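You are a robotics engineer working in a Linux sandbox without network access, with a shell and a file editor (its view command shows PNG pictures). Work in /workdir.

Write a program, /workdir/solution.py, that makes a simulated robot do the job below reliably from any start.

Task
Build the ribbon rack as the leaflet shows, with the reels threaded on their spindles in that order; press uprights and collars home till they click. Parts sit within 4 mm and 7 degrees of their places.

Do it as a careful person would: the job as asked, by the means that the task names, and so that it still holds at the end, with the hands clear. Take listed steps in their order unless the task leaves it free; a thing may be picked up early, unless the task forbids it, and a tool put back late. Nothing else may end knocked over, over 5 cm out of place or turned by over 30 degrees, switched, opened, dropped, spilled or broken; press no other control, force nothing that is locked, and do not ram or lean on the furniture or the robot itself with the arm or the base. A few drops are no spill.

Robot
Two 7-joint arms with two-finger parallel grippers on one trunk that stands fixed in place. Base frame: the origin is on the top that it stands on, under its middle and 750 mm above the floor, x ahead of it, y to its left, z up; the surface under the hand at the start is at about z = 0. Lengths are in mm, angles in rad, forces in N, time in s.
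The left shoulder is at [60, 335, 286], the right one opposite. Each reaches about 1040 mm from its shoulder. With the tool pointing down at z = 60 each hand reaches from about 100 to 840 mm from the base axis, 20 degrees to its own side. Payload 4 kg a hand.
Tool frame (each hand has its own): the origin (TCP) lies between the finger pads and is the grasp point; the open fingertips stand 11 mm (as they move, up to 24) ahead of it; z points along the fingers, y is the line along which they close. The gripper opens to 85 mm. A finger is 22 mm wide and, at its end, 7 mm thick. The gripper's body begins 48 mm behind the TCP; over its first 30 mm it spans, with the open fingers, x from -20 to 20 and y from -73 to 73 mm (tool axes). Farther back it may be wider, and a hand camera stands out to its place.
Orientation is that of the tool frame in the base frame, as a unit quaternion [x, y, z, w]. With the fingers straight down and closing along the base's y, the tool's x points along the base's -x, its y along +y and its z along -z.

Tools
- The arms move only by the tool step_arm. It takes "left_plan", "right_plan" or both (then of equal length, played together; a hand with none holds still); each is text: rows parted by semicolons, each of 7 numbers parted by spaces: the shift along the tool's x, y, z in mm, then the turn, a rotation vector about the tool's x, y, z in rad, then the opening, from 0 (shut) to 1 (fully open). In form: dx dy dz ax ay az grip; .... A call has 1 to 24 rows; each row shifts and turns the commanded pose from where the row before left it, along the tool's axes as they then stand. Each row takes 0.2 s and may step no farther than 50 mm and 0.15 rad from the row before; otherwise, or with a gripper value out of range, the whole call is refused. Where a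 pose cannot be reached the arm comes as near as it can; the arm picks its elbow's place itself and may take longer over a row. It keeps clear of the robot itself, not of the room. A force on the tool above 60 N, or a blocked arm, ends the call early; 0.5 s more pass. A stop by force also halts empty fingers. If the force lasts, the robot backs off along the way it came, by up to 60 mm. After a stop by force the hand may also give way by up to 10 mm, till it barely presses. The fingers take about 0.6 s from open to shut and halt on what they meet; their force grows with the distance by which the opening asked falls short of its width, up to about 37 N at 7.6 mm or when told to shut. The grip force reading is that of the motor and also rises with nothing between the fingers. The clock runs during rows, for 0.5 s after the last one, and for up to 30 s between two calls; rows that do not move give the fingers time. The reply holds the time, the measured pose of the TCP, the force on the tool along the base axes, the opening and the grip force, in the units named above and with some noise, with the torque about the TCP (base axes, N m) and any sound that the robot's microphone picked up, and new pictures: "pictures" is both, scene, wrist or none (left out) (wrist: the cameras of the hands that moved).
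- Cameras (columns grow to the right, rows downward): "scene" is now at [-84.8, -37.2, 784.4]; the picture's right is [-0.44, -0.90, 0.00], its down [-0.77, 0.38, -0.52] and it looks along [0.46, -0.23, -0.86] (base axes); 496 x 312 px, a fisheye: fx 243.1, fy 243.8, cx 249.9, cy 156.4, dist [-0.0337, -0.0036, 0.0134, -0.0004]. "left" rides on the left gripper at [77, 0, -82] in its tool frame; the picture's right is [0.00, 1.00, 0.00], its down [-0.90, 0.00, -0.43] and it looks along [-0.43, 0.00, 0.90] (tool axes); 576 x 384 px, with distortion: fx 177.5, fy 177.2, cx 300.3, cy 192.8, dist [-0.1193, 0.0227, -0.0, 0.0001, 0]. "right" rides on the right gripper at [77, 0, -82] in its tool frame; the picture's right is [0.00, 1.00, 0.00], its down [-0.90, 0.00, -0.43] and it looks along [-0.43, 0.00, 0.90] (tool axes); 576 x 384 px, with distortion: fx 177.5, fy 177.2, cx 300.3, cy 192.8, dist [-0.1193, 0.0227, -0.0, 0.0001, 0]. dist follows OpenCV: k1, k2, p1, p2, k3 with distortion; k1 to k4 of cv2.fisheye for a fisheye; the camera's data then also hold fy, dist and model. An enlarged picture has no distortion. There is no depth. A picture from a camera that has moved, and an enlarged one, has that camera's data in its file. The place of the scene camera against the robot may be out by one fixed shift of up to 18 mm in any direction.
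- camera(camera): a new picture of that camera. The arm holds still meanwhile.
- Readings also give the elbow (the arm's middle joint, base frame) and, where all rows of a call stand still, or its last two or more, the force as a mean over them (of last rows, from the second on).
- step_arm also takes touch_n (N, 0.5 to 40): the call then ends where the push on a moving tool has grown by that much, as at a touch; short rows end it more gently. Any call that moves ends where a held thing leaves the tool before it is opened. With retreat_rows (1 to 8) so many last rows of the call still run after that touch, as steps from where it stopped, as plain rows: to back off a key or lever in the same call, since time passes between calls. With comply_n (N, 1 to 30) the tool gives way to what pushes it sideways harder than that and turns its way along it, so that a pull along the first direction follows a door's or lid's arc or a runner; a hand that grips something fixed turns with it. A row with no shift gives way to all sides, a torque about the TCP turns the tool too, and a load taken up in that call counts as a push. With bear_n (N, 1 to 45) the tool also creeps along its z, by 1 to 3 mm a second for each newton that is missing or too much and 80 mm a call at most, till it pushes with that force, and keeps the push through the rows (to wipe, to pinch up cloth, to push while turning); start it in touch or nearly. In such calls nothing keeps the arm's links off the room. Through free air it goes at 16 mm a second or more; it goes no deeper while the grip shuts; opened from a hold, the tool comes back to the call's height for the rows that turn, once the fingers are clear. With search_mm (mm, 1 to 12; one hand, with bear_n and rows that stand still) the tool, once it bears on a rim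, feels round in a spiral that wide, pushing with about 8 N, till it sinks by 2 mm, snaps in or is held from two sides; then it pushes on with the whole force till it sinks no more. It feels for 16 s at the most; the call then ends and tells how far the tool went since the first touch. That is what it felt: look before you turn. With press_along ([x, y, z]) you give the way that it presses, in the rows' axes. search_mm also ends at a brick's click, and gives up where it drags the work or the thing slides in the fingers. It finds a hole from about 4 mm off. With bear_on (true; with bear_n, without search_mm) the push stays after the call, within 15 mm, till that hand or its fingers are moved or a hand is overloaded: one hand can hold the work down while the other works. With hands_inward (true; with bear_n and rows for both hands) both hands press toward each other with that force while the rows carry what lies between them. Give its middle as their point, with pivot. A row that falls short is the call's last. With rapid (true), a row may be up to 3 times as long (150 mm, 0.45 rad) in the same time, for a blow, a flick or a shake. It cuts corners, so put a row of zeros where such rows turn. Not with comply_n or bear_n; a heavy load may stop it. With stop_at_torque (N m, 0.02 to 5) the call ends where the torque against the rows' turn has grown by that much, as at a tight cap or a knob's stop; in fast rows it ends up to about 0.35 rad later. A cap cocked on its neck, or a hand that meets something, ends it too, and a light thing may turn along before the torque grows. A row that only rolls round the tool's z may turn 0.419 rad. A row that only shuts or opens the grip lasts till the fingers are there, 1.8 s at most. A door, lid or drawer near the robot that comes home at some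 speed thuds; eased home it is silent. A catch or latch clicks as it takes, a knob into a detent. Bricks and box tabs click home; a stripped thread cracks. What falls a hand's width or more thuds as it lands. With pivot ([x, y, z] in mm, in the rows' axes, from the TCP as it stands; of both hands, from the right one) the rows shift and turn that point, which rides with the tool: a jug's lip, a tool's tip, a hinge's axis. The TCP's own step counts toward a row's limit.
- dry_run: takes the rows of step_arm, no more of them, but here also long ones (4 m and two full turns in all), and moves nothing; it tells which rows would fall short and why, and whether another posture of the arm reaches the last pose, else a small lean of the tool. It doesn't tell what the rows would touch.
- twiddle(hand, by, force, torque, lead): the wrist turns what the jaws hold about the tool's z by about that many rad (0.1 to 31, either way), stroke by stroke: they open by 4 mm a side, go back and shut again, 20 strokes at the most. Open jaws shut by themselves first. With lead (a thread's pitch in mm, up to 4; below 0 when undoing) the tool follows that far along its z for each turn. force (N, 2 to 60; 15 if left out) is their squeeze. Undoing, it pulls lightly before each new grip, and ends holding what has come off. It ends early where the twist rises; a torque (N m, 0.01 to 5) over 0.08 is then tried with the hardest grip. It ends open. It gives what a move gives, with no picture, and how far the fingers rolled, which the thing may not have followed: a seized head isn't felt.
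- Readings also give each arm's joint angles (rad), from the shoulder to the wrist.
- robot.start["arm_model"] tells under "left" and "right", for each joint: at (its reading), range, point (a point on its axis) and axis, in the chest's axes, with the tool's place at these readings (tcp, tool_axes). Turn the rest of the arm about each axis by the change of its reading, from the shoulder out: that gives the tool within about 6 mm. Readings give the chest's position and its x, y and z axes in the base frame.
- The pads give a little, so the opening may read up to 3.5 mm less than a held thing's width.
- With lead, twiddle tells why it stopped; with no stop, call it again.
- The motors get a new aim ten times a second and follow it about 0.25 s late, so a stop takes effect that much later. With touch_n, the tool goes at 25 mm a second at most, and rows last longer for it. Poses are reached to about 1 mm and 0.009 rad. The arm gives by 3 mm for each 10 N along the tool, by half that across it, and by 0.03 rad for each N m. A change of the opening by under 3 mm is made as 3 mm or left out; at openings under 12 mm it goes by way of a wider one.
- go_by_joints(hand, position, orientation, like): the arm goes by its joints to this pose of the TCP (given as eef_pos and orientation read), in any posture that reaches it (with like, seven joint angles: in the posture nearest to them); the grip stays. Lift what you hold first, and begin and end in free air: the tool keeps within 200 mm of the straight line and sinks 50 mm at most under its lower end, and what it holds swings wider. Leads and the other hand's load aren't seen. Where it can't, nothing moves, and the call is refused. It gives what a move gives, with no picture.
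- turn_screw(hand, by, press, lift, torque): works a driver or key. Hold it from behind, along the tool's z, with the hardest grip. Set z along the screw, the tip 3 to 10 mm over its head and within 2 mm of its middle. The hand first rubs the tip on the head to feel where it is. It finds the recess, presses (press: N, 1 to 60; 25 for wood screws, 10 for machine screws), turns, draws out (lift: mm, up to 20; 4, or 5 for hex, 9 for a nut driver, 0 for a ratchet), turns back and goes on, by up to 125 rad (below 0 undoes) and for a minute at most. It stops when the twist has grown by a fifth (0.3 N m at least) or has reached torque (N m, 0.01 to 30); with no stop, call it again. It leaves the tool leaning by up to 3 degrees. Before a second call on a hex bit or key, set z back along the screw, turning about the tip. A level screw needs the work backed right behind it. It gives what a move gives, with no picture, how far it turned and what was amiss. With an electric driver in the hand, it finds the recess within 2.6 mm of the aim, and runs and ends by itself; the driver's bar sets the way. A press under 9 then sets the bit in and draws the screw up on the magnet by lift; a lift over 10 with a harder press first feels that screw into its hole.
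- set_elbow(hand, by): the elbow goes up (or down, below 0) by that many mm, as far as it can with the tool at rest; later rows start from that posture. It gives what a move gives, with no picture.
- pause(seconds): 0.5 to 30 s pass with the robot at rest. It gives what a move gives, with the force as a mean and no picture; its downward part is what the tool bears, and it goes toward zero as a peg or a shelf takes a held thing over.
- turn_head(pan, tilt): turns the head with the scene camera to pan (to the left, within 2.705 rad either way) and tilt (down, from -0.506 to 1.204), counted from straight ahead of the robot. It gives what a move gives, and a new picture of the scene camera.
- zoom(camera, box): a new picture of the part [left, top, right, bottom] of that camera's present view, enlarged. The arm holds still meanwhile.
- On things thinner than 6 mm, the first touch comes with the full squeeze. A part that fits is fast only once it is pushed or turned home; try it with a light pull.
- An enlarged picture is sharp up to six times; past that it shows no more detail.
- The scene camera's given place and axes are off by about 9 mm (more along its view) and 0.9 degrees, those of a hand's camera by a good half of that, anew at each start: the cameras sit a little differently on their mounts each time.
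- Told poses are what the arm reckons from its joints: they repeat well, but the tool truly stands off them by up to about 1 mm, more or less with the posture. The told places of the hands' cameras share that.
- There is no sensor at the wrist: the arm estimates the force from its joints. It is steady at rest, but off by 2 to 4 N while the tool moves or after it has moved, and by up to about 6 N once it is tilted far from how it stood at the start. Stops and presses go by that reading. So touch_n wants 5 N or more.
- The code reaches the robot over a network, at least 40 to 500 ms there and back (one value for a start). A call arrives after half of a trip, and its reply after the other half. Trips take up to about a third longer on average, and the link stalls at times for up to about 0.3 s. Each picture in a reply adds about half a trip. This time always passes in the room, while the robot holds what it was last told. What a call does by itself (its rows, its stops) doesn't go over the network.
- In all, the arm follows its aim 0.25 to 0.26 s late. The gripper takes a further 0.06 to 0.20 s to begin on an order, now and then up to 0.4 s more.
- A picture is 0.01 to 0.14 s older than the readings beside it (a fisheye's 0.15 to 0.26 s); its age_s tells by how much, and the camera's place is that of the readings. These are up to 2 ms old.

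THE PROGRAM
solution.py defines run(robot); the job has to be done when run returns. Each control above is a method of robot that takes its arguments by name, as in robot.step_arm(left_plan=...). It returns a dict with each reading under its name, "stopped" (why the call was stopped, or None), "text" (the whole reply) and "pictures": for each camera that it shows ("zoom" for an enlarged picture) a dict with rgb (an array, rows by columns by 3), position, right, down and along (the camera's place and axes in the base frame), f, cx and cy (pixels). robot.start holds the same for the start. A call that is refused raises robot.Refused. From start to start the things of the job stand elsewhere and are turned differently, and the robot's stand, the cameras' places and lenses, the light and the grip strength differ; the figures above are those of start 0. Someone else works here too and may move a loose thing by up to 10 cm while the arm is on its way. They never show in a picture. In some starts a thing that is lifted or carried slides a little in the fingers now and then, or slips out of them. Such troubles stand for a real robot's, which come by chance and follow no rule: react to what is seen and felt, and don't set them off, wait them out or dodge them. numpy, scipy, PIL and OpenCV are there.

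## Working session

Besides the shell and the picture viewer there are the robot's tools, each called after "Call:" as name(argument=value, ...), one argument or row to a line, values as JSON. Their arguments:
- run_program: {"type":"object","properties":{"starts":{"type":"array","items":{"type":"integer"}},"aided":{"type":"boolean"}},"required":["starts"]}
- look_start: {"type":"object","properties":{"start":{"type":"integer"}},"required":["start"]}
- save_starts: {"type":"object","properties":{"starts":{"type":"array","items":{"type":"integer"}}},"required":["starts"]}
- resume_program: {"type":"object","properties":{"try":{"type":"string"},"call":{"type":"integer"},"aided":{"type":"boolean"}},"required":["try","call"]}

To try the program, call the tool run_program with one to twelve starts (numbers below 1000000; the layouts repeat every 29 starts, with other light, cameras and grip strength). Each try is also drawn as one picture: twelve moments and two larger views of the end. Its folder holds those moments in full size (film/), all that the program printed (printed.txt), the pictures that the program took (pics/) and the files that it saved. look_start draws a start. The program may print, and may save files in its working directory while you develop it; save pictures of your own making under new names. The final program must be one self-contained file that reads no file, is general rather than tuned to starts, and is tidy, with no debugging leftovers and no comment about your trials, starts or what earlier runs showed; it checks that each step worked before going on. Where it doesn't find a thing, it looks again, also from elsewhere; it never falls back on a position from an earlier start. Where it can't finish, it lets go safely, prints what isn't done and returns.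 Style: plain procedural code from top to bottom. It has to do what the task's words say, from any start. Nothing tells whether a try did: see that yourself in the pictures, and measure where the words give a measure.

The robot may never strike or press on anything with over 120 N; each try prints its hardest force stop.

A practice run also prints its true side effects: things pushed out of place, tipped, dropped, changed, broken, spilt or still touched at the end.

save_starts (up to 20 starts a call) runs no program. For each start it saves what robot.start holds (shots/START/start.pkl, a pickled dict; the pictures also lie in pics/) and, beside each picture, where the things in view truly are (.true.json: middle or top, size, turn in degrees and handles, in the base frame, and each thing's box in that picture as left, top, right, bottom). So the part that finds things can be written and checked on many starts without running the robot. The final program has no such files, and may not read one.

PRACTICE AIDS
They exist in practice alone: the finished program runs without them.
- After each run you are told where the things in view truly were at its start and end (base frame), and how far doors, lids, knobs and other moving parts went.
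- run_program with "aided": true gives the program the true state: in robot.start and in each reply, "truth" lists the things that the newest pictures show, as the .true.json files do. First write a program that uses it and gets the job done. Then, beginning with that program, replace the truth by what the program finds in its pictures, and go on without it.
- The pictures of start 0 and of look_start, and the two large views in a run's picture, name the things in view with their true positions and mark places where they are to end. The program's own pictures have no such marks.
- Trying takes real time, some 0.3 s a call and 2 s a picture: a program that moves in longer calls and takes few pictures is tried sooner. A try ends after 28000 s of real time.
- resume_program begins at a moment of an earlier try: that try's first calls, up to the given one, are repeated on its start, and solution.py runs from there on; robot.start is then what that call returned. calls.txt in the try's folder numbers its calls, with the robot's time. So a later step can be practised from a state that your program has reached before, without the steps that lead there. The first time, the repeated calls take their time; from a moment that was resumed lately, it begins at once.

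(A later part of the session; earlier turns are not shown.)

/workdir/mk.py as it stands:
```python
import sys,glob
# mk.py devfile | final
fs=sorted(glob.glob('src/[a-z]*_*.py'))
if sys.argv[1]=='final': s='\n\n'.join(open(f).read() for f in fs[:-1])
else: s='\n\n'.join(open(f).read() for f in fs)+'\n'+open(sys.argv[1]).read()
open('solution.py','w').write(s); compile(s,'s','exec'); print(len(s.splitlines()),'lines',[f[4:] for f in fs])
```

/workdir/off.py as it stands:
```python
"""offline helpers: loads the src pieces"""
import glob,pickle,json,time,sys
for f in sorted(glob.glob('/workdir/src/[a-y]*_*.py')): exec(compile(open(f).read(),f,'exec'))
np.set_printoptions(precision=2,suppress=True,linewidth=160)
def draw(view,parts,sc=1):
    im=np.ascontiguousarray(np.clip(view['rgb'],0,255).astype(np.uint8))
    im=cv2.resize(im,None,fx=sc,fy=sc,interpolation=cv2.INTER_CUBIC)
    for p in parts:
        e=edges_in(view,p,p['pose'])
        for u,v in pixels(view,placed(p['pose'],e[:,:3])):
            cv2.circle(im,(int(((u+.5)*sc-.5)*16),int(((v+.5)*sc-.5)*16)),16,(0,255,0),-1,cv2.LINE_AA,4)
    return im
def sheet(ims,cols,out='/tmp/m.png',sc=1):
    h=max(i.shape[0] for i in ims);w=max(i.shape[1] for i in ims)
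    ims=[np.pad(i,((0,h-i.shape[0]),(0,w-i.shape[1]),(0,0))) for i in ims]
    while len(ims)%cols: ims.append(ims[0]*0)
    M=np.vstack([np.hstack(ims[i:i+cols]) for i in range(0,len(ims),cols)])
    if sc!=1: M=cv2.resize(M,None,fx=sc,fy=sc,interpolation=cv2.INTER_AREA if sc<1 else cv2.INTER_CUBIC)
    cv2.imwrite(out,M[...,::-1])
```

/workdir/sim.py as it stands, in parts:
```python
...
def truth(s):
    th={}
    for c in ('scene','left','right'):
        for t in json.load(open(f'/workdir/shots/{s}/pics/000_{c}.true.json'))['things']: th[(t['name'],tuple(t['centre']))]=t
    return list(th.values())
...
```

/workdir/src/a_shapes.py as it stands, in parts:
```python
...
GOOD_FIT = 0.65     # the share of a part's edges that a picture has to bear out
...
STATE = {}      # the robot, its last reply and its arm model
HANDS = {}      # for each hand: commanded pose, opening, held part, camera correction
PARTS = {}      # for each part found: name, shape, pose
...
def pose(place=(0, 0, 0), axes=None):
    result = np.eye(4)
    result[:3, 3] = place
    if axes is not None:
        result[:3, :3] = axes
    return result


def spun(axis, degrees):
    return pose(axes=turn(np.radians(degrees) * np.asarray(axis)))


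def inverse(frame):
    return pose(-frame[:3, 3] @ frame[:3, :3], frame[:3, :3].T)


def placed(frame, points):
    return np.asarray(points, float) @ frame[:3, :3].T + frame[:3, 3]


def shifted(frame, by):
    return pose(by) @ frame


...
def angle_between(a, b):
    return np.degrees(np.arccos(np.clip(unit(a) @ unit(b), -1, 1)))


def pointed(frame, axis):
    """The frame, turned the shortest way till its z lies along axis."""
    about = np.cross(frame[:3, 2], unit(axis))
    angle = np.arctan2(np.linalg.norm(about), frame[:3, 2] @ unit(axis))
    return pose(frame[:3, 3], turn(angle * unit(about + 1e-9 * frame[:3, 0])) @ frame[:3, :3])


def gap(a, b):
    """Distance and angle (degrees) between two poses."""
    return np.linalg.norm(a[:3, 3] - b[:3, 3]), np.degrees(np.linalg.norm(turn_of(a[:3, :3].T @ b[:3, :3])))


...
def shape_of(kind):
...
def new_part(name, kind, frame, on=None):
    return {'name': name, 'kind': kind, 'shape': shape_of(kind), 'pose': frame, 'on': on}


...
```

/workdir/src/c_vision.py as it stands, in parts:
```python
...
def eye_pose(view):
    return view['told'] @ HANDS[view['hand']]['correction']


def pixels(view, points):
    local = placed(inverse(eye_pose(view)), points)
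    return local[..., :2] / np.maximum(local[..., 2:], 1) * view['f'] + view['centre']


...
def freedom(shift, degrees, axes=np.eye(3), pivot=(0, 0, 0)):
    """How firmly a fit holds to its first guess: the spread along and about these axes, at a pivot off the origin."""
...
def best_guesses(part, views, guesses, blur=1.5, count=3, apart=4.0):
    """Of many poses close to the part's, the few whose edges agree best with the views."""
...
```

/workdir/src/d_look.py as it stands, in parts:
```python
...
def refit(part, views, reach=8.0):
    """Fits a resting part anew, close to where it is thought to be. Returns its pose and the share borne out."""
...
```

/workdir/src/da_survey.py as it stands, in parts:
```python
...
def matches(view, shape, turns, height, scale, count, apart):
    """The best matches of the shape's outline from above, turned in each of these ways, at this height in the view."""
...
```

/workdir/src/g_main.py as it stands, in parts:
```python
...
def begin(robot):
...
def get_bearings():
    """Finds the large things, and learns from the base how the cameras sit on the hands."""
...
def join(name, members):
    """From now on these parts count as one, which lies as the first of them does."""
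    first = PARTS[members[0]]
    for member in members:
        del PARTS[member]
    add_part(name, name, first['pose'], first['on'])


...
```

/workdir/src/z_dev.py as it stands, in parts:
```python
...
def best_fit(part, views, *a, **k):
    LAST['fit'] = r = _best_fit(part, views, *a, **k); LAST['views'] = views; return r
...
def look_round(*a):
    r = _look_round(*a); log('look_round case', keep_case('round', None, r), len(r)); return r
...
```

```bash
cd /workdir; ls runs; ls runs/016_start11; cat tab.py; python3 tab.py 10 14; cat > offc.py <<'EOF'
exec(open('/workdir/off.py').read())
def load(run):
    global CASES,PICS
    CASES,PICS=pickle.load(open(glob.glob(f'/workdir/runs/{run}*')[0]+'/cases.pkl','rb'))
    return CASES
def restore(c):
    PARTS.clear();HANDS.clear()
    STATE.update(arms=c['arms'],shoulders=c['shoulders'],chest=c['chest'],reply=c['reply'],clicks=0)
    for n,p in c['PARTS'].items(): PARTS[n]=dict(p,shape=shape_of(p['kind']))
    for p in PARTS.values(): p['on']=PARTS.get(p['on'])
    for h,s in c['HANDS'].items(): HANDS[h]=dict(s,held=PARTS.get(s['held']))
    return [dict(PICS[i],rgb=cv2.imdecode(PICS[i]['rgb'],1).astype(np.float32)) for i in c['views']]
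def cases(tag): return [c for c in CASES if c['tag']==tag]
EOF
cat > t9.py <<'EOF'
exec(open('/workdir/offc.py').read())
load(sys.argv[1]);V=restore(cases('round')[0])
sheet([draw(v,[]) for v in V],3,sc=0.9)
for v in V: print(v['hand'],v['f'],eye_pose(v)[:3,3])
EOF
python3 t9.py 016_start11
```

```text
002_start1
003_start0
004_start0
005_start0
006_start0
007_start0
008_start0
009_start0
010_start0
011_start0
012_start0
013_start0
014_start0
015_start0
016_start10
016_start11
016_start13
016_start6
calls.txt
cases.pkl
film
film.png
log.txt
pics
printed.txt
sheet.pkl
solution.py
import json,glob,sys
for s in range(int(sys.argv[1]),int(sys.argv[2])):
    th={}
    for c in ('scene','left','right'):
        try: d=json.load(open(f'shots/{s}/pics/000_{c}.true.json'))
        except: continue
        for t in d['things']:
            th[(t['name'],tuple(t['centre']))]=t
    print('--- start',s)
    for k in sorted(th):
        t=th[k]
        print('  ',t['name'],t['centre'],t['size'],t['yaw'],t['tilt'],t['foot_top_z'],{a:b for a,b in t.items() if a not in('name','centre','size','yaw','tilt','foot_top_z','box')} or '')
--- start 10
   guide bar [644.0, -395.0, 13.0] [168.0, 15.0, 15.0] -66.0 2 [3.0, 24.0] 
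   narrow ribbon reel [454.0, 296.0, 18.0] [54.0, 54.0, 20.0] 90.0 0 [8.0, 28.0] 
   narrow ribbon reel [477.0, 121.0, 18.0] [54.0, 54.0, 20.0] 90.0 0 [8.0, 28.0] 
   narrow ribbon reel [619.0, 292.0, 18.0] [54.0, 54.0, 20.0] 114.0 0 [8.0, 28.0] 
   narrow ribbon reel [626.0, 210.0, 18.0] [54.0, 54.0, 20.0] 90.0 0 [8.0, 28.0] 
   narrow ribbon reel [700.0, 290.0, 10.0] [54.0, 54.0, 20.0] -101.0 0 [0.0, 20.0] 
   rack upright [483.0, -405.0, 69.0] [12.0, 150.0, 120.0] 90.0 0 [9.0, 129.0] 
   rack upright [483.0, -345.0, 69.0] [12.0, 150.0, 120.0] 90.0 0 [9.0, 129.0] 
   reel spindle [480.0, -275.0, 84.0] [32.0, 32.0, 149.0] 90.0 0 [9.0, 158.0] 
   reel spindle [500.0, -213.0, 30.0] [32.0, 32.0, 149.0] 70.0 90 [10.0, 49.0] 
   ribbon rack base [532.0, -56.0, 12.0] [184.0, 177.0, 24.0] 86.0 0 [0.0, 24.0] 
   spindle collar [697.0, -372.0, 5.0] [32.0, 30.0, 10.0] 174.0 0 [0.0, 10.0] 
   wide ribbon reel [373.0, 271.0, 13.0] [54.0, 54.0, 25.0] -113.0 0 [0.0, 25.0] 
   wide ribbon reel [472.0, 214.0, 21.0] [54.0, 54.0, 25.0] 19.0 0 [8.0, 33.0] 
   wide ribbon reel [540.0, 296.0, 21.0] [54.0, 54.0, 25.0] 90.0 0 [8.0, 33.0] 
   wide ribbon reel [704.0, -74.0, 13.0] [54.0, 54.0, 25.0] 56.0 0 [0.0, 25.0] 
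--- start 11
   guide bar [679.0, -113.0, 24.0] [168.0, 15.0, 15.0] 135.0 0 [16.0, 32.0] 
   narrow ribbon reel [112.0, 177.0, 18.0] [54.0, 54.0, 20.0] 135.0 0 [8.0, 28.0] 
   narrow ribbon reel [173.0, 116.0, 18.0] [54.0, 54.0, 20.0] 135.0 0 [8.0, 28.0] 
   narrow ribbon reel [294.0, 116.0, 18.0] [54.0, 54.0, 20.0] 135.0 0 [8.0, 28.0] 
   narrow ribbon reel [294.0, 238.0, 18.0] [54.0, 54.0, 20.0] 135.0 0 [8.0, 28.0] 
   narrow ribbon reel [338.0, 312.0, 10.0] [54.0, 54.0, 20.0] 48.0 0 [0.0, 20.0] 
   rack upright [585.0, -256.0, 69.0] [12.0, 150.0, 120.0] 135.0 0 [9.0, 129.0] 
   rack upright [628.0, -298.0, 69.0] [12.0, 150.0, 120.0] 135.0 0 [9.0, 129.0] 
   reel spindle [491.0, -166.0, 84.0] [32.0, 32.0, 149.0] 135.0 0 [9.0, 158.0] 
   reel spindle [601.0, -400.0, 14.0] [32.0, 32.0, 149.0] -141.0 92 [-8.0, 36.0] 
   ribbon rack base [380.0, -51.0, 12.0] [184.0, 177.0, 24.0] 143.0 0 [0.0, 24.0] 
   spindle collar [755.0, -204.0, 13.0] [32.0, 30.0, 10.0] 167.0 0 [8.0, 18.0] 
   wide ribbon reel [173.0, 238.0, 21.0] [54.0, 54.0, 25.0] 135.0 0 [8.0, 33.0] 
   wide ribbon reel [202.0, -18.0, 13.0] [54.0, 54.0, 25.0] -42.0 0 [0.0, 25.0] 
   wide ribbon reel [233.0, 177.0, 21.0] [54.0, 54.0, 25.0] 135.0 0 [8.0, 33.0] 
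   wide ribbon reel [502.0, 77.0, 13.0] [54.0, 54.0, 25.0] 101.0 0 [0.0, 25.0] 
--- start 12
   guide bar [580.0, -407.0, 19.0] [168.0, 15.0, 15.0] 143.0 9 [0.0, 38.0] 
   narrow ribbon reel [420.0, 292.0, 18.0] [54.0, 54.0, 20.0] -178.0 0 [8.0, 28.0] 
   narrow ribbon reel [454.0, 210.0, 18.0] [54.0, 54.0, 20.0] 90.0 0 [8.0, 28.0] 
   narrow ribbon reel [540.0, 124.0, 18.0] [54.0, 54.0, 20.0] 90.0 0 [8.0, 28.0] 
   narrow ribbon reel [626.0, 296.0, 18.0] [54.0, 54.0, 20.0] 90.0 0 [8.0, 28.0] 
   narrow ribbon reel [676.0, 218.0, 16.0] [54.0, 54.0, 20.0] 82.0 13 [-1.0, 32.0] 
   rack upright [483.0, -405.0, 69.0] [12.0, 150.0, 120.0] 90.0 0 [9.0, 129.0] 
   rack upright [483.0, -345.0, 69.0] [12.0, 150.0, 120.0] 90.0 0 [9.0, 129.0] 
   reel spindle [480.0, -215.0, 84.0] [32.0, 32.0, 149.0] 90.0 0 [9.0, 158.0] 
   reel spindle [695.0, -340.0, 15.0] [32.0, 32.0, 149.0] 116.0 99 [-16.0, 46.0] 
   ribbon rack base [458.0, -66.0, 12.0] [184.0, 177.0, 24.0] 93.0 0 [0.0, 24.0] 
   spindle collar [596.0, -302.0, 13.0] [32.0, 30.0, 10.0] -120.0 0 [8.0, 18.0] 
   wide ribbon reel [454.0, 124.0, 21.0] [54.0, 54.0, 25.0] 90.0 0 [8.0, 33.0] 
   wide ribbon reel [540.0, 210.0, 21.0] [54.0, 54.0, 25.0] 90.0 0 [8.0, 33.0] 
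   wide ribbon reel [540.0, 296.0, 21.0] [54.0, 54.0, 25.0] 90.0 0 [8.0, 33.0] 
   wide ribbon reel [635.0, 14.0, 13.0] [54.0, 54.0, 25.0] 99.0 0 [0.0, 25.0] 
--- start 13
   guide bar [608.0, -447.0, 12.0] [168.0, 15.0, 15.0] -10.0 3 [0.0, 24.0] 
   narrow ribbon reel [388.0, 291.0, 10.0] [54.0, 54.0, 20.0] -169.0 0 [0.0, 20.0] 
   narrow ribbon reel [398.0, 207.0, 15.0] [54.0, 54.0, 20.0] 1.0 11 [0.0, 30.0] 
   narrow ribbon reel [540.0, 124.0, 18.0] [54.0, 54.0, 20.0] 90.0 0 [8.0, 28.0] 
   narrow ribbon reel [626.0, 296.0, 18.0] [54.0, 54.0, 20.0] 90.0 0 [8.0, 28.0] 
   narrow ribbon reel [708.0, 269.0, 10.0] [54.0, 54.0, 20.0] -75.0 0 [0.0, 20.0] 
   rack upright [483.0, -405.0, 69.0] [12.0, 150.0, 120.0] 90.0 0 [9.0, 129.0] 
   rack upright [483.0, -345.0, 69.0] [12.0, 150.0, 120.0] 90.0 0 [9.0, 129.0] 
   reel spindle [480.0, -215.0, 84.0] [32.0, 32.0, 149.0] 90.0 0 [9.0, 158.0] 
   reel spindle [626.0, -377.0, 19.0] [32.0, 32.0, 149.0] 35.0 95 [-11.0, 48.0] 
   ribbon rack base [524.0, -63.0, 12.0] [184.0, 177.0, 24.0] 91.0 0 [0.0, 24.0] 
   spindle collar [613.0, -296.0, 13.0] [32.0, 30.0, 10.0] -115.0 0 [8.0, 18.0] 
   wide ribbon reel [388.0, 119.0, 16.0] [54.0, 54.0, 25.0] -48.0 9 [-2.0, 35.0] 
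   wide ribbon reel [538.0, 222.0, 21.0] [54.0, 54.0, 25.0] -158.0 0 [8.0, 33.0] 
   wide ribbon reel [540.0, 296.0, 21.0] [54.0, 54.0, 25.0] 90.0 0 [8.0, 33.0] 
   wide ribbon reel [619.0, 92.0, 21.0] [54.0, 54.0, 25.0] -67.0 0 [8.0, 33.0] 
right 508.2 [ 621.17 -310.96  418.22]
right 353.3 [ 621.17 -310.66  417.73]
right 505.2 [ 480.1  -168.69  418.24]
right 351.5 [ 480.2  -168.89  418.14]
left 523.0 [289.22  22.19 430.27]
left 366.5 [289.22  22.19 430.37]
right 508.6 [154.03 156.14 417.93]
right 353.5 [154.03 156.14 417.83]
```

View /tmp/m.png

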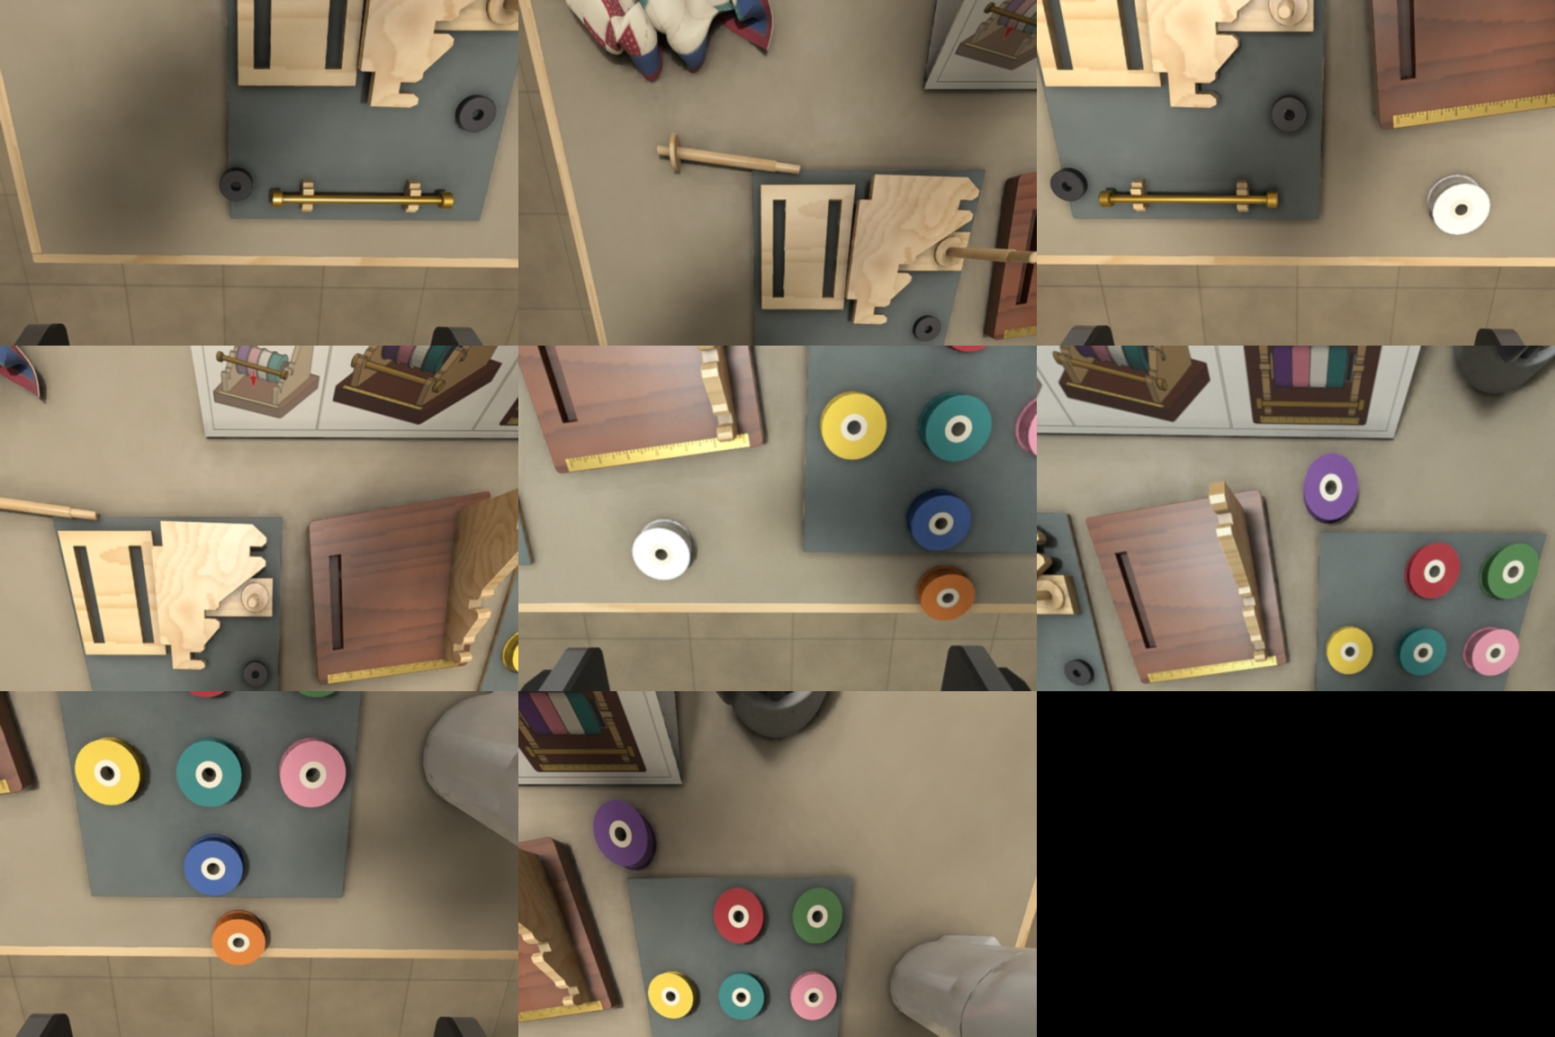

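```bash
cd /workdir; cat > dev.py <<'EOF'
def dev(robot):
    begin(robot); get_bearings()
    look_round(0)
EOF
python3 mk.py dev.py
```

```text
1364 lines ['a_shapes.py', 'b_motion.py', 'c_vision.py', 'd_look.py', 'da_survey.py', 'e_handle.py', 'f_steps.py', 'g_main.py', 'z_dev.py']
```

Call:
run_program(
  starts=[3,4,12,14,16,18,19],
)

```text
start 3: the program ran to its end; ended at 97 s after 52 calls; force stops 0; side effects: none; picture: runs/017_start3/film.png
truly, at the start (base frame, mm): ribbon rack base middle [583.0, -65.0, 12.0], turned 176.0 degrees; reel spindle middle [471.0, -283.0, 84.0], turned 95.0 degrees; narrow ribbon reel middle [454.0, 210.0, 18.0], turned 90.0 degrees; narrow ribbon reel middle [705.0, 287.0, 10.0], turned 17.0 degrees; narrow ribbon reel middle [540.0, 124.0, 18.0], turned 90.0 degrees; narrow ribbon reel middle [454.0, 296.0, 18.0], turned 90.0 degrees; narrow ribbon reel middle [626.0, 210.0, 18.0], turned 90.0 degrees; reel spindle middle [466.0, -223.0, 84.0], turned 95.0 degrees; wide ribbon reel middle [345.0, 203.0, 13.0], turned 132.0 degrees; wide ribbon reel middle [540.0, 296.0, 21.0], turned 90.0 degrees; wide ribbon reel middle [628.0, 80.0, 19.0], turned -40.0 degrees; wide ribbon reel middle [540.0, 210.0, 21.0], turned 90.0 degrees; guide bar middle [686.0, -295.0, 12.0], turned -65.0 degrees; rack upright middle [485.0, -412.0, 69.0], turned 95.0 degrees; rack upright middle [480.0, -352.0, 69.0], turned 95.0 degrees; spindle collar middle [688.0, -347.0, 10.0], turned -71.0 degrees
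truly, at the end (base frame, mm): ribbon rack base middle [583.0, -65.0, 12.0], turned 176.0 degrees; reel spindle middle [471.0, -283.0, 84.0], turned 95.0 degrees; narrow ribbon reel middle [454.0, 210.0, 18.0], turned 90.0 degrees; narrow ribbon reel middle [705.0, 287.0, 10.0], turned 17.0 degrees; narrow ribbon reel middle [540.0, 124.0, 18.0], turned 90.0 degrees; narrow ribbon reel middle [454.0, 296.0, 18.0], turned 90.0 degrees; narrow ribbon reel middle [626.0, 210.0, 18.0], turned 90.0 degrees; reel spindle middle [466.0, -223.0, 84.0], turned 95.0 degrees; wide ribbon reel middle [345.0, 203.0, 13.0], turned 132.0 degrees; wide ribbon reel middle [540.0, 296.0, 21.0], turned 90.0 degrees; wide ribbon reel middle [628.0, 80.0, 19.0], turned -40.0 degrees; wide ribbon reel middle [540.0, 210.0, 21.0], turned 90.0 degrees; guide bar middle [686.0, -295.0, 12.0], turned -65.0 degrees; rack upright middle [485.0, -412.0, 69.0], turned 95.0 degrees; rack upright middle [480.0, -352.0, 69.0], turned 95.0 degrees; spindle collar middle [688.0, -347.0, 10.0], turned -71.0 degrees
cpu 9

start 4: the program ran to its end; ended at 102 s after 51 calls; force stops 0; side effects: none; picture: runs/017_start4/film.png
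truly, at the start (base frame, mm): ribbon rack base middle [507.0, -52.0, 12.0], turned 81.0 degrees; reel spindle middle [407.0, -461.0, 11.0], turned 80.0 degrees; narrow ribbon reel middle [454.0, 210.0, 18.0], turned 90.0 degrees; narrow ribbon reel middle [648.0, 315.0, 18.0], turned -64.0 degrees; narrow ribbon reel middle [552.0, 171.0, 18.0], turned -77.0 degrees; narrow ribbon reel middle [454.0, 296.0, 18.0], turned 90.0 degrees; narrow ribbon reel middle [664.0, 187.0, 18.0], turned 11.0 degrees; reel spindle middle [480.0, -215.0, 84.0], turned 90.0 degrees; wide ribbon reel middle [394.0, 126.0, 17.0], turned -16.0 degrees; wide ribbon reel middle [540.0, 296.0, 21.0], turned 90.0 degrees; wide ribbon reel middle [668.0, 25.0, 13.0], turned -136.0 degrees; wide ribbon reel middle [381.0, 267.0, 13.0], turned 2.0 degrees; guide bar middle [606.0, -334.0, 19.0], turned 110.0 degrees; rack upright middle [483.0, -405.0, 69.0], turned 90.0 degrees; rack upright middle [483.0, -345.0, 69.0], turned 90.0 degrees; spindle collar middle [570.0, -280.0, 13.0], turned 90.0 degrees
truly, at the end (base frame, mm): ribbon rack base middle [507.0, -52.0, 12.0], turned 81.0 degrees; reel spindle middle [407.0, -461.0, 11.0], turned 80.0 degrees; narrow ribbon reel middle [454.0, 210.0, 18.0], turned 90.0 degrees; narrow ribbon reel middle [648.0, 315.0, 18.0], turned -64.0 degrees; narrow ribbon reel middle [552.0, 171.0, 18.0], turned -77.0 degrees; narrow ribbon reel middle [454.0, 296.0, 18.0], turned 90.0 degrees; narrow ribbon reel middle [664.0, 187.0, 18.0], turned 11.0 degrees; reel spindle middle [480.0, -215.0, 84.0], turned 90.0 degrees; wide ribbon reel middle [394.0, 126.0, 17.0], turned -16.0 degrees; wide ribbon reel middle [540.0, 296.0, 21.0], turned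 90.0 degrees; wide ribbon reel middle [668.0, 25.0, 13.0], turned -136.0 degrees; wide ribbon reel middle [381.0, 267.0, 13.0], turned 2.0 degrees; guide bar middle [606.0, -334.0, 19.0], turned 110.0 degrees; rack upright middle [483.0, -405.0, 69.0], turned 90.0 degrees; rack upright middle [483.0, -345.0, 69.0], turned 90.0 degrees; spindle collar middle [570.0, -280.0, 13.0], turned 90.0 degrees
cpu 9

start 12: the program ran to its end; ended at 100 s after 56 calls; force stops 0; side effects: none; picture: runs/017_start12/film.png
truly, at the start (base frame, mm): ribbon rack base middle [458.0, -66.0, 12.0], turned 93.0 degrees; reel spindle middle [695.0, -340.0, 15.0], turned 116.0 degrees; narrow ribbon reel middle [454.0, 210.0, 18.0], turned 90.0 degrees; narrow ribbon reel middle [626.0, 296.0, 18.0], turned 90.0 degrees; narrow ribbon reel middle [540.0, 124.0, 18.0], turned 90.0 degrees; narrow ribbon reel middle [420.0, 292.0, 18.0], turned -178.0 degrees; narrow ribbon reel middle [676.0, 218.0, 16.0], turned 82.0 degrees; reel spindle middle [480.0, -215.0, 84.0], turned 90.0 degrees; wide ribbon reel middle [454.0, 124.0, 21.0], turned 90.0 degrees; wide ribbon reel middle [540.0, 296.0, 21.0], turned 90.0 degrees; wide ribbon reel middle [635.0, 14.0, 13.0], turned 99.0 degrees; wide ribbon reel middle [540.0, 210.0, 21.0], turned 90.0 degrees; guide bar middle [580.0, -407.0, 19.0], turned 143.0 degrees; rack upright middle [483.0, -405.0, 69.0], turned 90.0 degrees; rack upright middle [483.0, -345.0, 69.0], turned 90.0 degrees; spindle collar middle [596.0, -302.0, 13.0], turned -120.0 degrees
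truly, at the end (base frame, mm): ribbon rack base middle [458.0, -66.0, 12.0], turned 93.0 degrees; reel spindle middle [695.0, -340.0, 15.0], turned 116.0 degrees; narrow ribbon reel middle [454.0, 210.0, 18.0], turned 90.0 degrees; narrow ribbon reel middle [626.0, 296.0, 18.0], turned 90.0 degrees; narrow ribbon reel middle [540.0, 124.0, 18.0], turned 90.0 degrees; narrow ribbon reel middle [420.0, 292.0, 18.0], turned -178.0 degrees; narrow ribbon reel middle [676.0, 218.0, 16.0], turned 82.0 degrees; reel spindle middle [480.0, -215.0, 84.0], turned 90.0 degrees; wide ribbon reel middle [454.0, 124.0, 21.0], turned 90.0 degrees; wide ribbon reel middle [540.0, 296.0, 21.0], turned 90.0 degrees; wide ribbon reel middle [635.0, 14.0, 13.0], turned 99.0 degrees; wide ribbon reel middle [540.0, 210.0, 21.0], turned 90.0 degrees; guide bar middle [580.0, -407.0, 19.0], turned 143.0 degrees; rack upright middle [483.0, -405.0, 69.0], turned 90.0 degrees; rack upright middle [483.0, -345.0, 69.0], turned 90.0 degrees; spindle collar middle [596.0, -302.0, 13.0], turned -120.0 degrees
cpu 9

start 14: the program ran to its end; ended at 101 s after 53 calls; force stops 0; side effects: none; picture: runs/017_start14/film.png
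truly, at the start (base frame, mm): ribbon rack base middle [483.0, -33.0, 12.0], turned 88.0 degrees; reel spindle middle [426.0, -463.0, 20.0], turned 126.0 degrees; narrow ribbon reel middle [384.0, 205.0, 10.0], turned -108.0 degrees; narrow ribbon reel middle [626.0, 296.0, 18.0], turned 90.0 degrees; narrow ribbon reel middle [527.0, 139.0, 18.0], turned -97.0 degrees; narrow ribbon reel middle [454.0, 296.0, 18.0], turned 90.0 degrees; narrow ribbon reel middle [626.0, 210.0, 18.0], turned 90.0 degrees; reel spindle middle [480.0, -215.0, 84.0], turned 90.0 degrees; wide ribbon reel middle [454.0, 124.0, 21.0], turned 90.0 degrees; wide ribbon reel middle [540.0, 296.0, 21.0], turned 90.0 degrees; wide ribbon reel middle [678.0, -26.0, 13.0], turned 121.0 degrees; wide ribbon reel middle [540.0, 210.0, 21.0], turned 90.0 degrees; guide bar middle [652.0, -384.0, 13.0], turned 41.0 degrees; rack upright middle [483.0, -405.0, 69.0], turned 90.0 degrees; rack upright middle [483.0, -345.0, 69.0], turned 90.0 degrees; spindle collar middle [714.0, -370.0, 5.0], turned -172.0 degrees
truly, at the end (base frame, mm): ribbon rack base middle [483.0, -33.0, 12.0], turned 88.0 degrees; reel spindle middle [426.0, -463.0, 20.0], turned 126.0 degrees; narrow ribbon reel middle [384.0, 205.0, 10.0], turned -108.0 degrees; narrow ribbon reel middle [626.0, 296.0, 18.0], turned 90.0 degrees; narrow ribbon reel middle [527.0, 139.0, 18.0], turned -97.0 degrees; narrow ribbon reel middle [454.0, 296.0, 18.0], turned 90.0 degrees; narrow ribbon reel middle [626.0, 210.0, 18.0], turned 90.0 degrees; reel spindle middle [480.0, -215.0, 84.0], turned 90.0 degrees; wide ribbon reel middle [454.0, 124.0, 21.0], turned 90.0 degrees; wide ribbon reel middle [540.0, 296.0, 21.0], turned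 90.0 degrees; wide ribbon reel middle [678.0, -26.0, 13.0], turned 121.0 degrees; wide ribbon reel middle [540.0, 210.0, 21.0], turned 90.0 degrees; guide bar middle [652.0, -384.0, 13.0], turned 41.0 degrees; rack upright middle [483.0, -405.0, 69.0], turned 90.0 degrees; rack upright middle [483.0, -345.0, 69.0], turned 90.0 degrees; spindle collar middle [714.0, -370.0, 5.0], turned -172.0 degrees
cpu 9

start 16: the program ran to its end; ended at 103 s after 58 calls; force stops 0; side effects: none; picture: runs/017_start16/film.png
truly, at the start (base frame, mm): ribbon rack base middle [512.0, -29.0, 12.0], turned 91.0 degrees; reel spindle middle [480.0, -275.0, 84.0], turned 90.0 degrees; narrow ribbon reel middle [454.0, 210.0, 18.0], turned 90.0 degrees; narrow ribbon reel middle [626.0, 296.0, 18.0], turned 90.0 degrees; narrow ribbon reel middle [540.0, 124.0, 18.0], turned 90.0 degrees; narrow ribbon reel middle [454.0, 296.0, 18.0], turned 90.0 degrees; narrow ribbon reel middle [625.0, 190.0, 18.0], turned -69.0 degrees; reel spindle middle [510.0, -215.0, 29.0], turned -133.0 degrees; wide ribbon reel middle [376.0, 257.0, 13.0], turned -144.0 degrees; wide ribbon reel middle [540.0, 296.0, 21.0], turned 90.0 degrees; wide ribbon reel middle [664.0, -31.0, 13.0], turned 178.0 degrees; wide ribbon reel middle [540.0, 210.0, 21.0], turned 90.0 degrees; guide bar middle [676.0, -360.0, 12.0], turned -55.0 degrees; rack upright middle [483.0, -405.0, 69.0], turned 90.0 degrees; rack upright middle [483.0, -345.0, 69.0], turned 90.0 degrees; spindle collar middle [604.0, -437.0, 12.0], turned -174.0 degrees
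truly, at the end (base frame, mm): ribbon rack base middle [512.0, -29.0, 12.0], turned 91.0 degrees; reel spindle middle [480.0, -275.0, 84.0], turned 90.0 degrees; narrow ribbon reel middle [454.0, 210.0, 18.0], turned 90.0 degrees; narrow ribbon reel middle [626.0, 296.0, 18.0], turned 90.0 degrees; narrow ribbon reel middle [540.0, 124.0, 18.0], turned 90.0 degrees; narrow ribbon reel middle [454.0, 296.0, 18.0], turned 90.0 degrees; narrow ribbon reel middle [625.0, 190.0, 18.0], turned -69.0 degrees; reel spindle middle [510.0, -215.0, 29.0], turned -133.0 degrees; wide ribbon reel middle [376.0, 257.0, 13.0], turned -144.0 degrees; wide ribbon reel middle [540.0, 296.0, 21.0], turned 90.0 degrees; wide ribbon reel middle [664.0, -31.0, 13.0], turned 178.0 degrees; wide ribbon reel middle [540.0, 210.0, 21.0], turned 90.0 degrees; guide bar middle [676.0, -360.0, 12.0], turned -55.0 degrees; rack upright middle [483.0, -405.0, 69.0], turned 90.0 degrees; rack upright middle [483.0, -345.0, 69.0], turned 90.0 degrees; spindle collar middle [604.0, -437.0, 12.0], turned -174.0 degrees
cpu 9

start 18: the program ran to its end; ended at 112 s after 54 calls; force stops 0; side effects: none; picture: runs/017_start18/film.png
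truly, at the start (base frame, mm): ribbon rack base middle [581.0, -54.0, 12.0], turned -175.0 degrees; reel spindle middle [609.0, -331.0, 19.0], turned 148.0 degrees; narrow ribbon reel middle [454.0, 210.0, 18.0], turned 90.0 degrees; narrow ribbon reel middle [626.0, 296.0, 18.0], turned 90.0 degrees; narrow ribbon reel middle [540.0, 124.0, 18.0], turned 90.0 degrees; narrow ribbon reel middle [405.0, 290.0, 16.0], turned 56.0 degrees; narrow ribbon reel middle [711.0, 271.0, 10.0], turned -42.0 degrees; reel spindle middle [505.0, -220.0, 30.0], turned 24.0 degrees; wide ribbon reel middle [390.0, 114.0, 17.0], turned -130.0 degrees; wide ribbon reel middle [497.0, 286.0, 21.0], turned 152.0 degrees; wide ribbon reel middle [661.0, 103.0, 21.0], turned -178.0 degrees; wide ribbon reel middle [540.0, 210.0, 21.0], turned 90.0 degrees; guide bar middle [689.0, -354.0, 12.0], turned 117.0 degrees; rack upright middle [483.0, -405.0, 69.0], turned 90.0 degrees; rack upright middle [483.0, -345.0, 69.0], turned 90.0 degrees; spindle collar middle [570.0, -280.0, 13.0], turned 90.0 degrees
truly, at the end (base frame, mm): ribbon rack base middle [581.0, -54.0, 12.0], turned -175.0 degrees; reel spindle middle [609.0, -331.0, 19.0], turned 148.0 degrees; narrow ribbon reel middle [454.0, 210.0, 18.0], turned 90.0 degrees; narrow ribbon reel middle [626.0, 296.0, 18.0], turned 90.0 degrees; narrow ribbon reel middle [540.0, 124.0, 18.0], turned 90.0 degrees; narrow ribbon reel middle [405.0, 290.0, 16.0], turned 56.0 degrees; narrow ribbon reel middle [711.0, 271.0, 10.0], turned -42.0 degrees; reel spindle middle [505.0, -220.0, 30.0], turned 24.0 degrees; wide ribbon reel middle [390.0, 114.0, 17.0], turned -130.0 degrees; wide ribbon reel middle [497.0, 286.0, 21.0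], turned 152.0 degrees; wide ribbon reel middle [661.0, 103.0, 21.0], turned -178.0 degrees; wide ribbon reel middle [540.0, 210.0, 21.0], turned 90.0 degrees; guide bar middle [689.0, -354.0, 12.0], turned 117.0 degrees; rack upright middle [483.0, -405.0, 69.0], turned 90.0 degrees; rack upright middle [483.0, -345.0, 69.0], turned 90.0 degrees; spindle collar middle [570.0, -280.0, 13.0], turned 90.0 degrees
cpu 9

start 19: the program ran to its end; ended at 119 s after 53 calls; force stops 0; side effects: none; picture: runs/017_start19/film.png
truly, at the start (base frame, mm): ribbon rack base middle [490.0, -53.0, 12.0], turned 100.0 degrees; reel spindle middle [448.0, -459.0, 14.0], turned 112.0 degrees; narrow ribbon reel middle [395.0, 201.0, 15.0], turned 96.0 degrees; narrow ribbon reel middle [679.0, 299.0, 15.0], turned -9.0 degrees; narrow ribbon reel middle [540.0, 124.0, 18.0], turned 90.0 degrees; narrow ribbon reel middle [467.0, 277.0, 18.0], turned 12.0 degrees; narrow ribbon reel middle [686.0, 211.0, 14.0], turned 102.0 degrees; reel spindle middle [480.0, -215.0, 84.0], turned 90.0 degrees; wide ribbon reel middle [454.0, 124.0, 21.0], turned 90.0 degrees; wide ribbon reel middle [564.0, 302.0, 21.0], turned -115.0 degrees; wide ribbon reel middle [675.0, 75.0, 18.0], turned 160.0 degrees; wide ribbon reel middle [598.0, 205.0, 21.0], turned 17.0 degrees; guide bar middle [625.0, -354.0, 16.0], turned 99.0 degrees; rack upright middle [483.0, -405.0, 69.0], turned 90.0 degrees; rack upright middle [483.0, -345.0, 69.0], turned 90.0 degrees; spindle collar middle [544.0, -281.0, 13.0], turned -141.0 degrees
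truly, at the end (base frame, mm): ribbon rack base middle [490.0, -53.0, 12.0], turned 100.0 degrees; reel spindle middle [448.0, -459.0, 14.0], turned 112.0 degrees; narrow ribbon reel middle [395.0, 201.0, 15.0], turned 96.0 degrees; narrow ribbon reel middle [679.0, 299.0, 15.0], turned -9.0 degrees; narrow ribbon reel middle [540.0, 124.0, 18.0], turned 90.0 degrees; narrow ribbon reel middle [467.0, 277.0, 18.0], turned 12.0 degrees; narrow ribbon reel middle [686.0, 211.0, 14.0], turned 102.0 degrees; reel spindle middle [480.0, -215.0, 84.0], turned 90.0 degrees; wide ribbon reel middle [454.0, 124.0, 21.0], turned 90.0 degrees; wide ribbon reel middle [564.0, 302.0, 21.0], turned -115.0 degrees; wide ribbon reel middle [675.0, 75.0, 18.0], turned 160.0 degrees; wide ribbon reel middle [598.0, 205.0, 21.0], turned 17.0 degrees; guide bar middle [625.0, -354.0, 16.0], turned 99.0 degrees; rack upright middle [483.0, -405.0, 69.0], turned 90.0 degrees; rack upright middle [483.0, -345.0, 69.0], turned 90.0 degrees; spindle collar middle [544.0, -281.0, 13.0], turned -141.0 degrees
cpu 9
```

```bash
cd /workdir; cat > src/db_search.py <<'EOF'
def showing(views, point):
    return [view for view in views if (np.abs(pixels(view, point) - np.array(view['rgb'].shape[1::-1]) / 2)
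                                       < np.array(view['rgb'].shape[1::-1]) / 2 + 20).all()]


def sightings(kind, views, lying, height, count):
    """Where the views may show loose parts of this kind, with their middles at about this height: share and pose."""
    shape = shape_of(kind)
    centred = pose(-(shape['low'] + shape['high']) / 2)
    sides = (90, -90) if kind == 'flat upright' else (90,)
    turns = [spun(Z, yaw) @ spun(Y, side) for side in sides for yaw in range(0, 360, 3)] if lying else [pose()]
    top = 0 if lying else shape['high'][2]
    rough = [(score, shifted(frame @ inverse(centred), height * Z), view) for view in views
             for score, frame in matches(view, shape, [each @ centred for each in turns], height + top, 1.5, count, 20)]
    tried, found, leans = [], [], np.linspace(-0.3, 0.3, 7)
    for _, frame, view in sorted(rough, key=lambda each: -each[0]):
        if len(tried) == count or any(gap(frame, other)[0] < 9 for other in tried):
            continue
        tried.append(frame)
        ray = frame[:3, 3] + top * Z - eye_pose(view)[:3, 3]
        ray /= ray[2]
        if lying:
            leaned = [pointed(frame, frame[:3, 2] + lean * ray) @ flip @ pose((0, 0, z))
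                      for lean in np.linspace(-0.24, 0.24, 13) for flip in (pose(), spun(X, 180)) for z in range(-12, 13, 3)]
        else:
            leaned = [pointed(shifted(frame, top * Z), (x, y, 1)) @ pose(-top * Z) for x in leans for y in leans]
        guesses = [shifted(each, up * ray) @ centred for each in leaned for up in range(-12, 25, 3)]
        part, close = new_part(kind, kind, frame @ centred), showing(views, frame[:3, 3])
        part['pose'], share = best_fit(part, close, freedom(10, 10), best_guesses(part, close, guesses, 1.0, 5, 3))
        found.append((share, part['pose']))
    return sorted(found, key=lambda each: -each[0])
EOF
cat > t10.py <<'EOF'
exec(open('/workdir/offc.py').read())
exec(open('/workdir/sim.py').read().split('exec(open')[1].split('\n',1)[1].split('def setup')[0])
def mid(kind,f): s=shape_of(kind); return placed(f,(s['low']+s['high'])/2)
def err(T,name,kind,f):
    m=mid(kind,f);c=[t for t in T if name in t['name']]
    t=min(c,key=lambda t:np.linalg.norm(m-t['centre']));d=m-t['centre']
    tilt=angle_between(f[:3,2],Z)
    return f"{np.round(d).astype(int)} tilt {tilt:.0f}/{t['tilt']}" if np.linalg.norm(d)<15 else f"none {m.round()}"
for run in sys.argv[1:]:
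    load(run);V=restore(cases('round')[0]);T=truth(int(run.split('start')[1]));print('==',run)
    t=time.time()
    for n in ('spindle 1','spindle 2','upright 1','upright 2'):
        if n in PARTS:
            f,s=refit(PARTS[n],V);print(n,round(s,2),end='; ')
            if s<GOOD_FIT: del PARTS[n]
            else: PARTS[n]['pose']=f
    print()
    for kind,name,lying,h,count in (('spindle','spindle',1,18,6),('bar','bar',1,16,5),('red','reel',0,18,14),('collar','collar',0,12,8)):
        t=time.time();r=sightings(kind,V,lying,h,count)
        print(kind,round(time.time()-t,1),'|'.join(f"{s:.2f} {err(T,name,kind,f)}" for s,f in r))
EOF
python3 t10.py 017_start18 016_start13 017_start19
```

```text
== 017_start18
spindle 1 0.33; spindle 2 0.36; upright 1 0.87; upright 2 0.93; 
spindle 6.2 0.95 [ 1  1 -7] tilt 94/95|0.80 [-2 -2  0] tilt 90/90|0.64 none [ 674. -326.   10.]|0.59 none [ 467. -431.   11.]|0.47 none [329. 109.  23.]|0.37 none [727. 188.   7.]
bar 6.1 0.97 none [ 614. -329.    4.]|0.89 [-1  0 -2] tilt 88/3|0.62 none [ 476. -430.   25.]|0.59 none [ 633. -626.   30.]|0.53 none [ 508. -225.   24.]
red 2.0 0.73 [-1  0  1] tilt 1/0|0.71 [1 3 3] tilt 8/13|0.69 [-1  2  1] tilt 6/0|0.69 [0 0 2] tilt 9/0|0.68 [-3  3  0] tilt 5/9|0.67 [-1  2  1] tilt 4/0|0.64 [-1  0  1] tilt 1/0|0.63 [ 1  2 -1] tilt 4/0|0.56 [-3  0  2] tilt 1/0|0.47 none [ 479. -269.    7.]|0.41 none [ 474. -217.    8.]|0.33 none [ 558. -221.    8.]|0.32 none [ 638. -341.   25.]|0.28 none [ 558. -205.    6.]
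collar 1.1 0.98 [-4 -4 12] tilt 5/0|0.88 none [ 568. -215.   12.]|0.61 none [ 292. -541.    1.]|0.31 none [717. 272.   4.]|0.26 none [620. 294.  32.]|0.26 none [538. 206.  39.]|0.24 none [538. 125.  12.]|0.22 none [456. 215.  17.]
== 016_start13
spindle 1 0.24; spindle 2 0.67; 
spindle 8.6 0.87 [ 0  1 -4] tilt 95/95|0.53 none [ 454. -431.    5.]|0.51 none [330.  88.  22.]|0.42 none [ 556. -382.    6.]|0.41 none [ 453. -259.   30.]|0.41 none [ 461. -236.   19.]
bar 7.9 0.82 [ 1  0 -3] tilt 88/3|0.74 none [330.  67.  15.]|0.64 none [ 476. -432.    2.]|0.52 none [ 644. -396.   13.]|0.46 none [ 626. -376.   18.]
red 2.5 1.00 [ 0  2 -1] tilt 1/0|1.00 [ 0  2 -2] tilt 0/0|1.00 [-1  0  0] tilt 1/0|0.99 [ 0  0 -1] tilt 11/11|0.97 [ 0  1 -1] tilt 1/0|0.97 [-1  1  2] tilt 1/0|0.93 [0 1 1] tilt 4/0|0.92 [0 0 2] tilt 9/9|0.82 [1 1 0] tilt 3/0|0.40 none [ 459. -140.    6.]|0.36 none [ 560. -208.    7.]|0.36 none [ 575. -206.   11.]|0.33 none [ 652. -375.    6.]|0.24 none [ 516. -372.   28.]
collar 1.3 0.87 [-1  0  1] tilt 7/0|0.78 none [ 569. -215.   12.]|0.66 none [ 292. -542.   -1.]|0.48 none [ 587. -331.   20.]|0.36 none [708. 268.  11.]|0.24 none [618. 297.  37.]|0.23 none [539. 123.  11.]|0.22 none [534. 221.  31.]
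== 017_start19
spindle 1 0.33; spindle 2 0.72; upright 1 0.85; upright 2 0.89; 
spindle 6.2 0.95 [ 0 -1 -1] tilt 91/92|0.54 none [342.  77.   3.]|0.49 none [ 454. -431.    5.]|0.38 none [ 630. -382.   10.]|0.31 none [ 618. -333.   23.]|0.27 none [ 454. -230.   21.]
bar 5.8 0.88 [-3  1  1] tilt 86/0|0.77 none [ 468. -451.   24.]|0.72 none [341.  50.  15.]|0.61 none [ 638. -618.   45.]|0.57 none [ 307. -207.   17.]
red 2.0 1.00 [ 1  1 -1] tilt 10/10|1.00 [ 1  1 -1] tilt 1/0|0.99 [1 0 1] tilt 11/12|0.98 [1 1 0] tilt 0/0|0.98 [1 1 1] tilt 4/0|0.97 [1 0 1] tilt 9/10|0.97 [1 0 2] tilt 2/0|0.87 [2 0 2] tilt 12/12|0.87 [2 1 2] tilt 2/0|0.53 none [ 476. -268.    5.]|0.50 none [ 476. -211.    4.]|0.35 none [ 569. -203.    7.]|0.31 none [ 557. -216.    8.]|0.23 none [ 650. -340.   12.]
collar 1.0 0.98 [-1  4 -6] tilt 7/0|0.80 none [ 569. -212.    8.]|0.51 none [ 298. -540.    7.]|0.48 none [704. 305.  -3.]|0.39 none [697. 209.  23.]|0.29 none [601. 203.  11.]|0.29 none [ 306. -490.   34.]|0.21 none [539. 124.  14.]
```

```bash
cd /workdir; grep -h camera runs/017_start*/log.txt runs/016_start*/log.txt| grep -v step_arm; python3 t9.py 017_start18
```

```text
[24 t45.6] camera 1 left True [0.3 1.7 1.5] [-0.   2.8  1.1]
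[42 t75.2] camera 2 right True [-2.7 -0.4  8.4] [0.2 2.1 0.8]
[24 t46.0] camera 1 left True [-0.  -3.9 11.1] [-2.6 -0.8 -0.6]
[39 t74.9] camera 2 right True [ 4.  -0.2 -3.3] [-1.5 -1.6 -1.5]
[25 t46.5] camera 1 left True [-2.8  0.1 -8.9] [-2.6  1.   0.3]
[44 t76.8] camera 2 right True [-2.3  2.5  6.8] [ 1.8 -3.5 -0.9]
[26 t53.3] camera 1 left True [-3.9  0.8 -2.8] [ 1.3 -4.8 -1.3]
[41 t83.6] camera 2 right True [0.  0.1 7. ] [0.3 5.8 1.6]
[26 t56.0] camera 1 left True [-4.4 -2.6  0.3] [-0.5 -6.1 -1.2]
[41 t89.3] camera 2 right True [-2.7  0.1 -0.9] [-5.1  1.4  0.4]
[23 t47.0] camera 1 left True [-1.9  1.7  0.4] [-1.7  0.6  2.2]
[40 t73.9] camera 2 right True [ 8.7 -4.4  3.5] [0.4 2.3 0.7]
[24 t48.9] camera 1 left True [ 0.6 -0.6  1.4] [6.1 2.8 0.4]
[39 t78.0] camera 2 right True [4.4 3.4 3.9] [ 1.7 -4.1 -1.2]
[24 t52.7] camera 1 left True [-0.9 -1.9  5.4] [ 0.1 -0.2 -0.2]
[40 t87.0] camera 2 right True [ 2.9 -1.5  1.6] [-2.3  4.2  1.1]
[25 t47.9] camera 1 left True [ 0.3 -0.3 -2.9] [4.6 4.5 0.3]
[40 t76.2] camera 2 right True [ 1.  -5.4  7.2] [ 2.9 -5.6 -1.1]
[27 t46.0] camera 1 left True [-1.2  0.6  9.6] [3.4 4.2 1.3]
[43 t74.3] camera 2 right True [ 0.1 -2.5 -5.9] [-1.4 -3.4 -0.7]
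[26 t62.8] camera 1 left True [ 0.7  2.4 -0.5] [ 0.1 -0.9  1.1]
[42 t91.9] camera 2 right True [ 0.6 -1.7  7.7] [-6.1  2.6  0.6]
right 504.4 [ 468.92 -410.26  420.24]
right 348.3 [ 468.81 -410.16  420.03]
left 516.2 [468.6   57.94 430.21]
left 362.7 [468.6   58.04 430.31]
left 519.2 [468.5  247.84 430.11]
left 362.7 [468.7  247.64 430.01]
```

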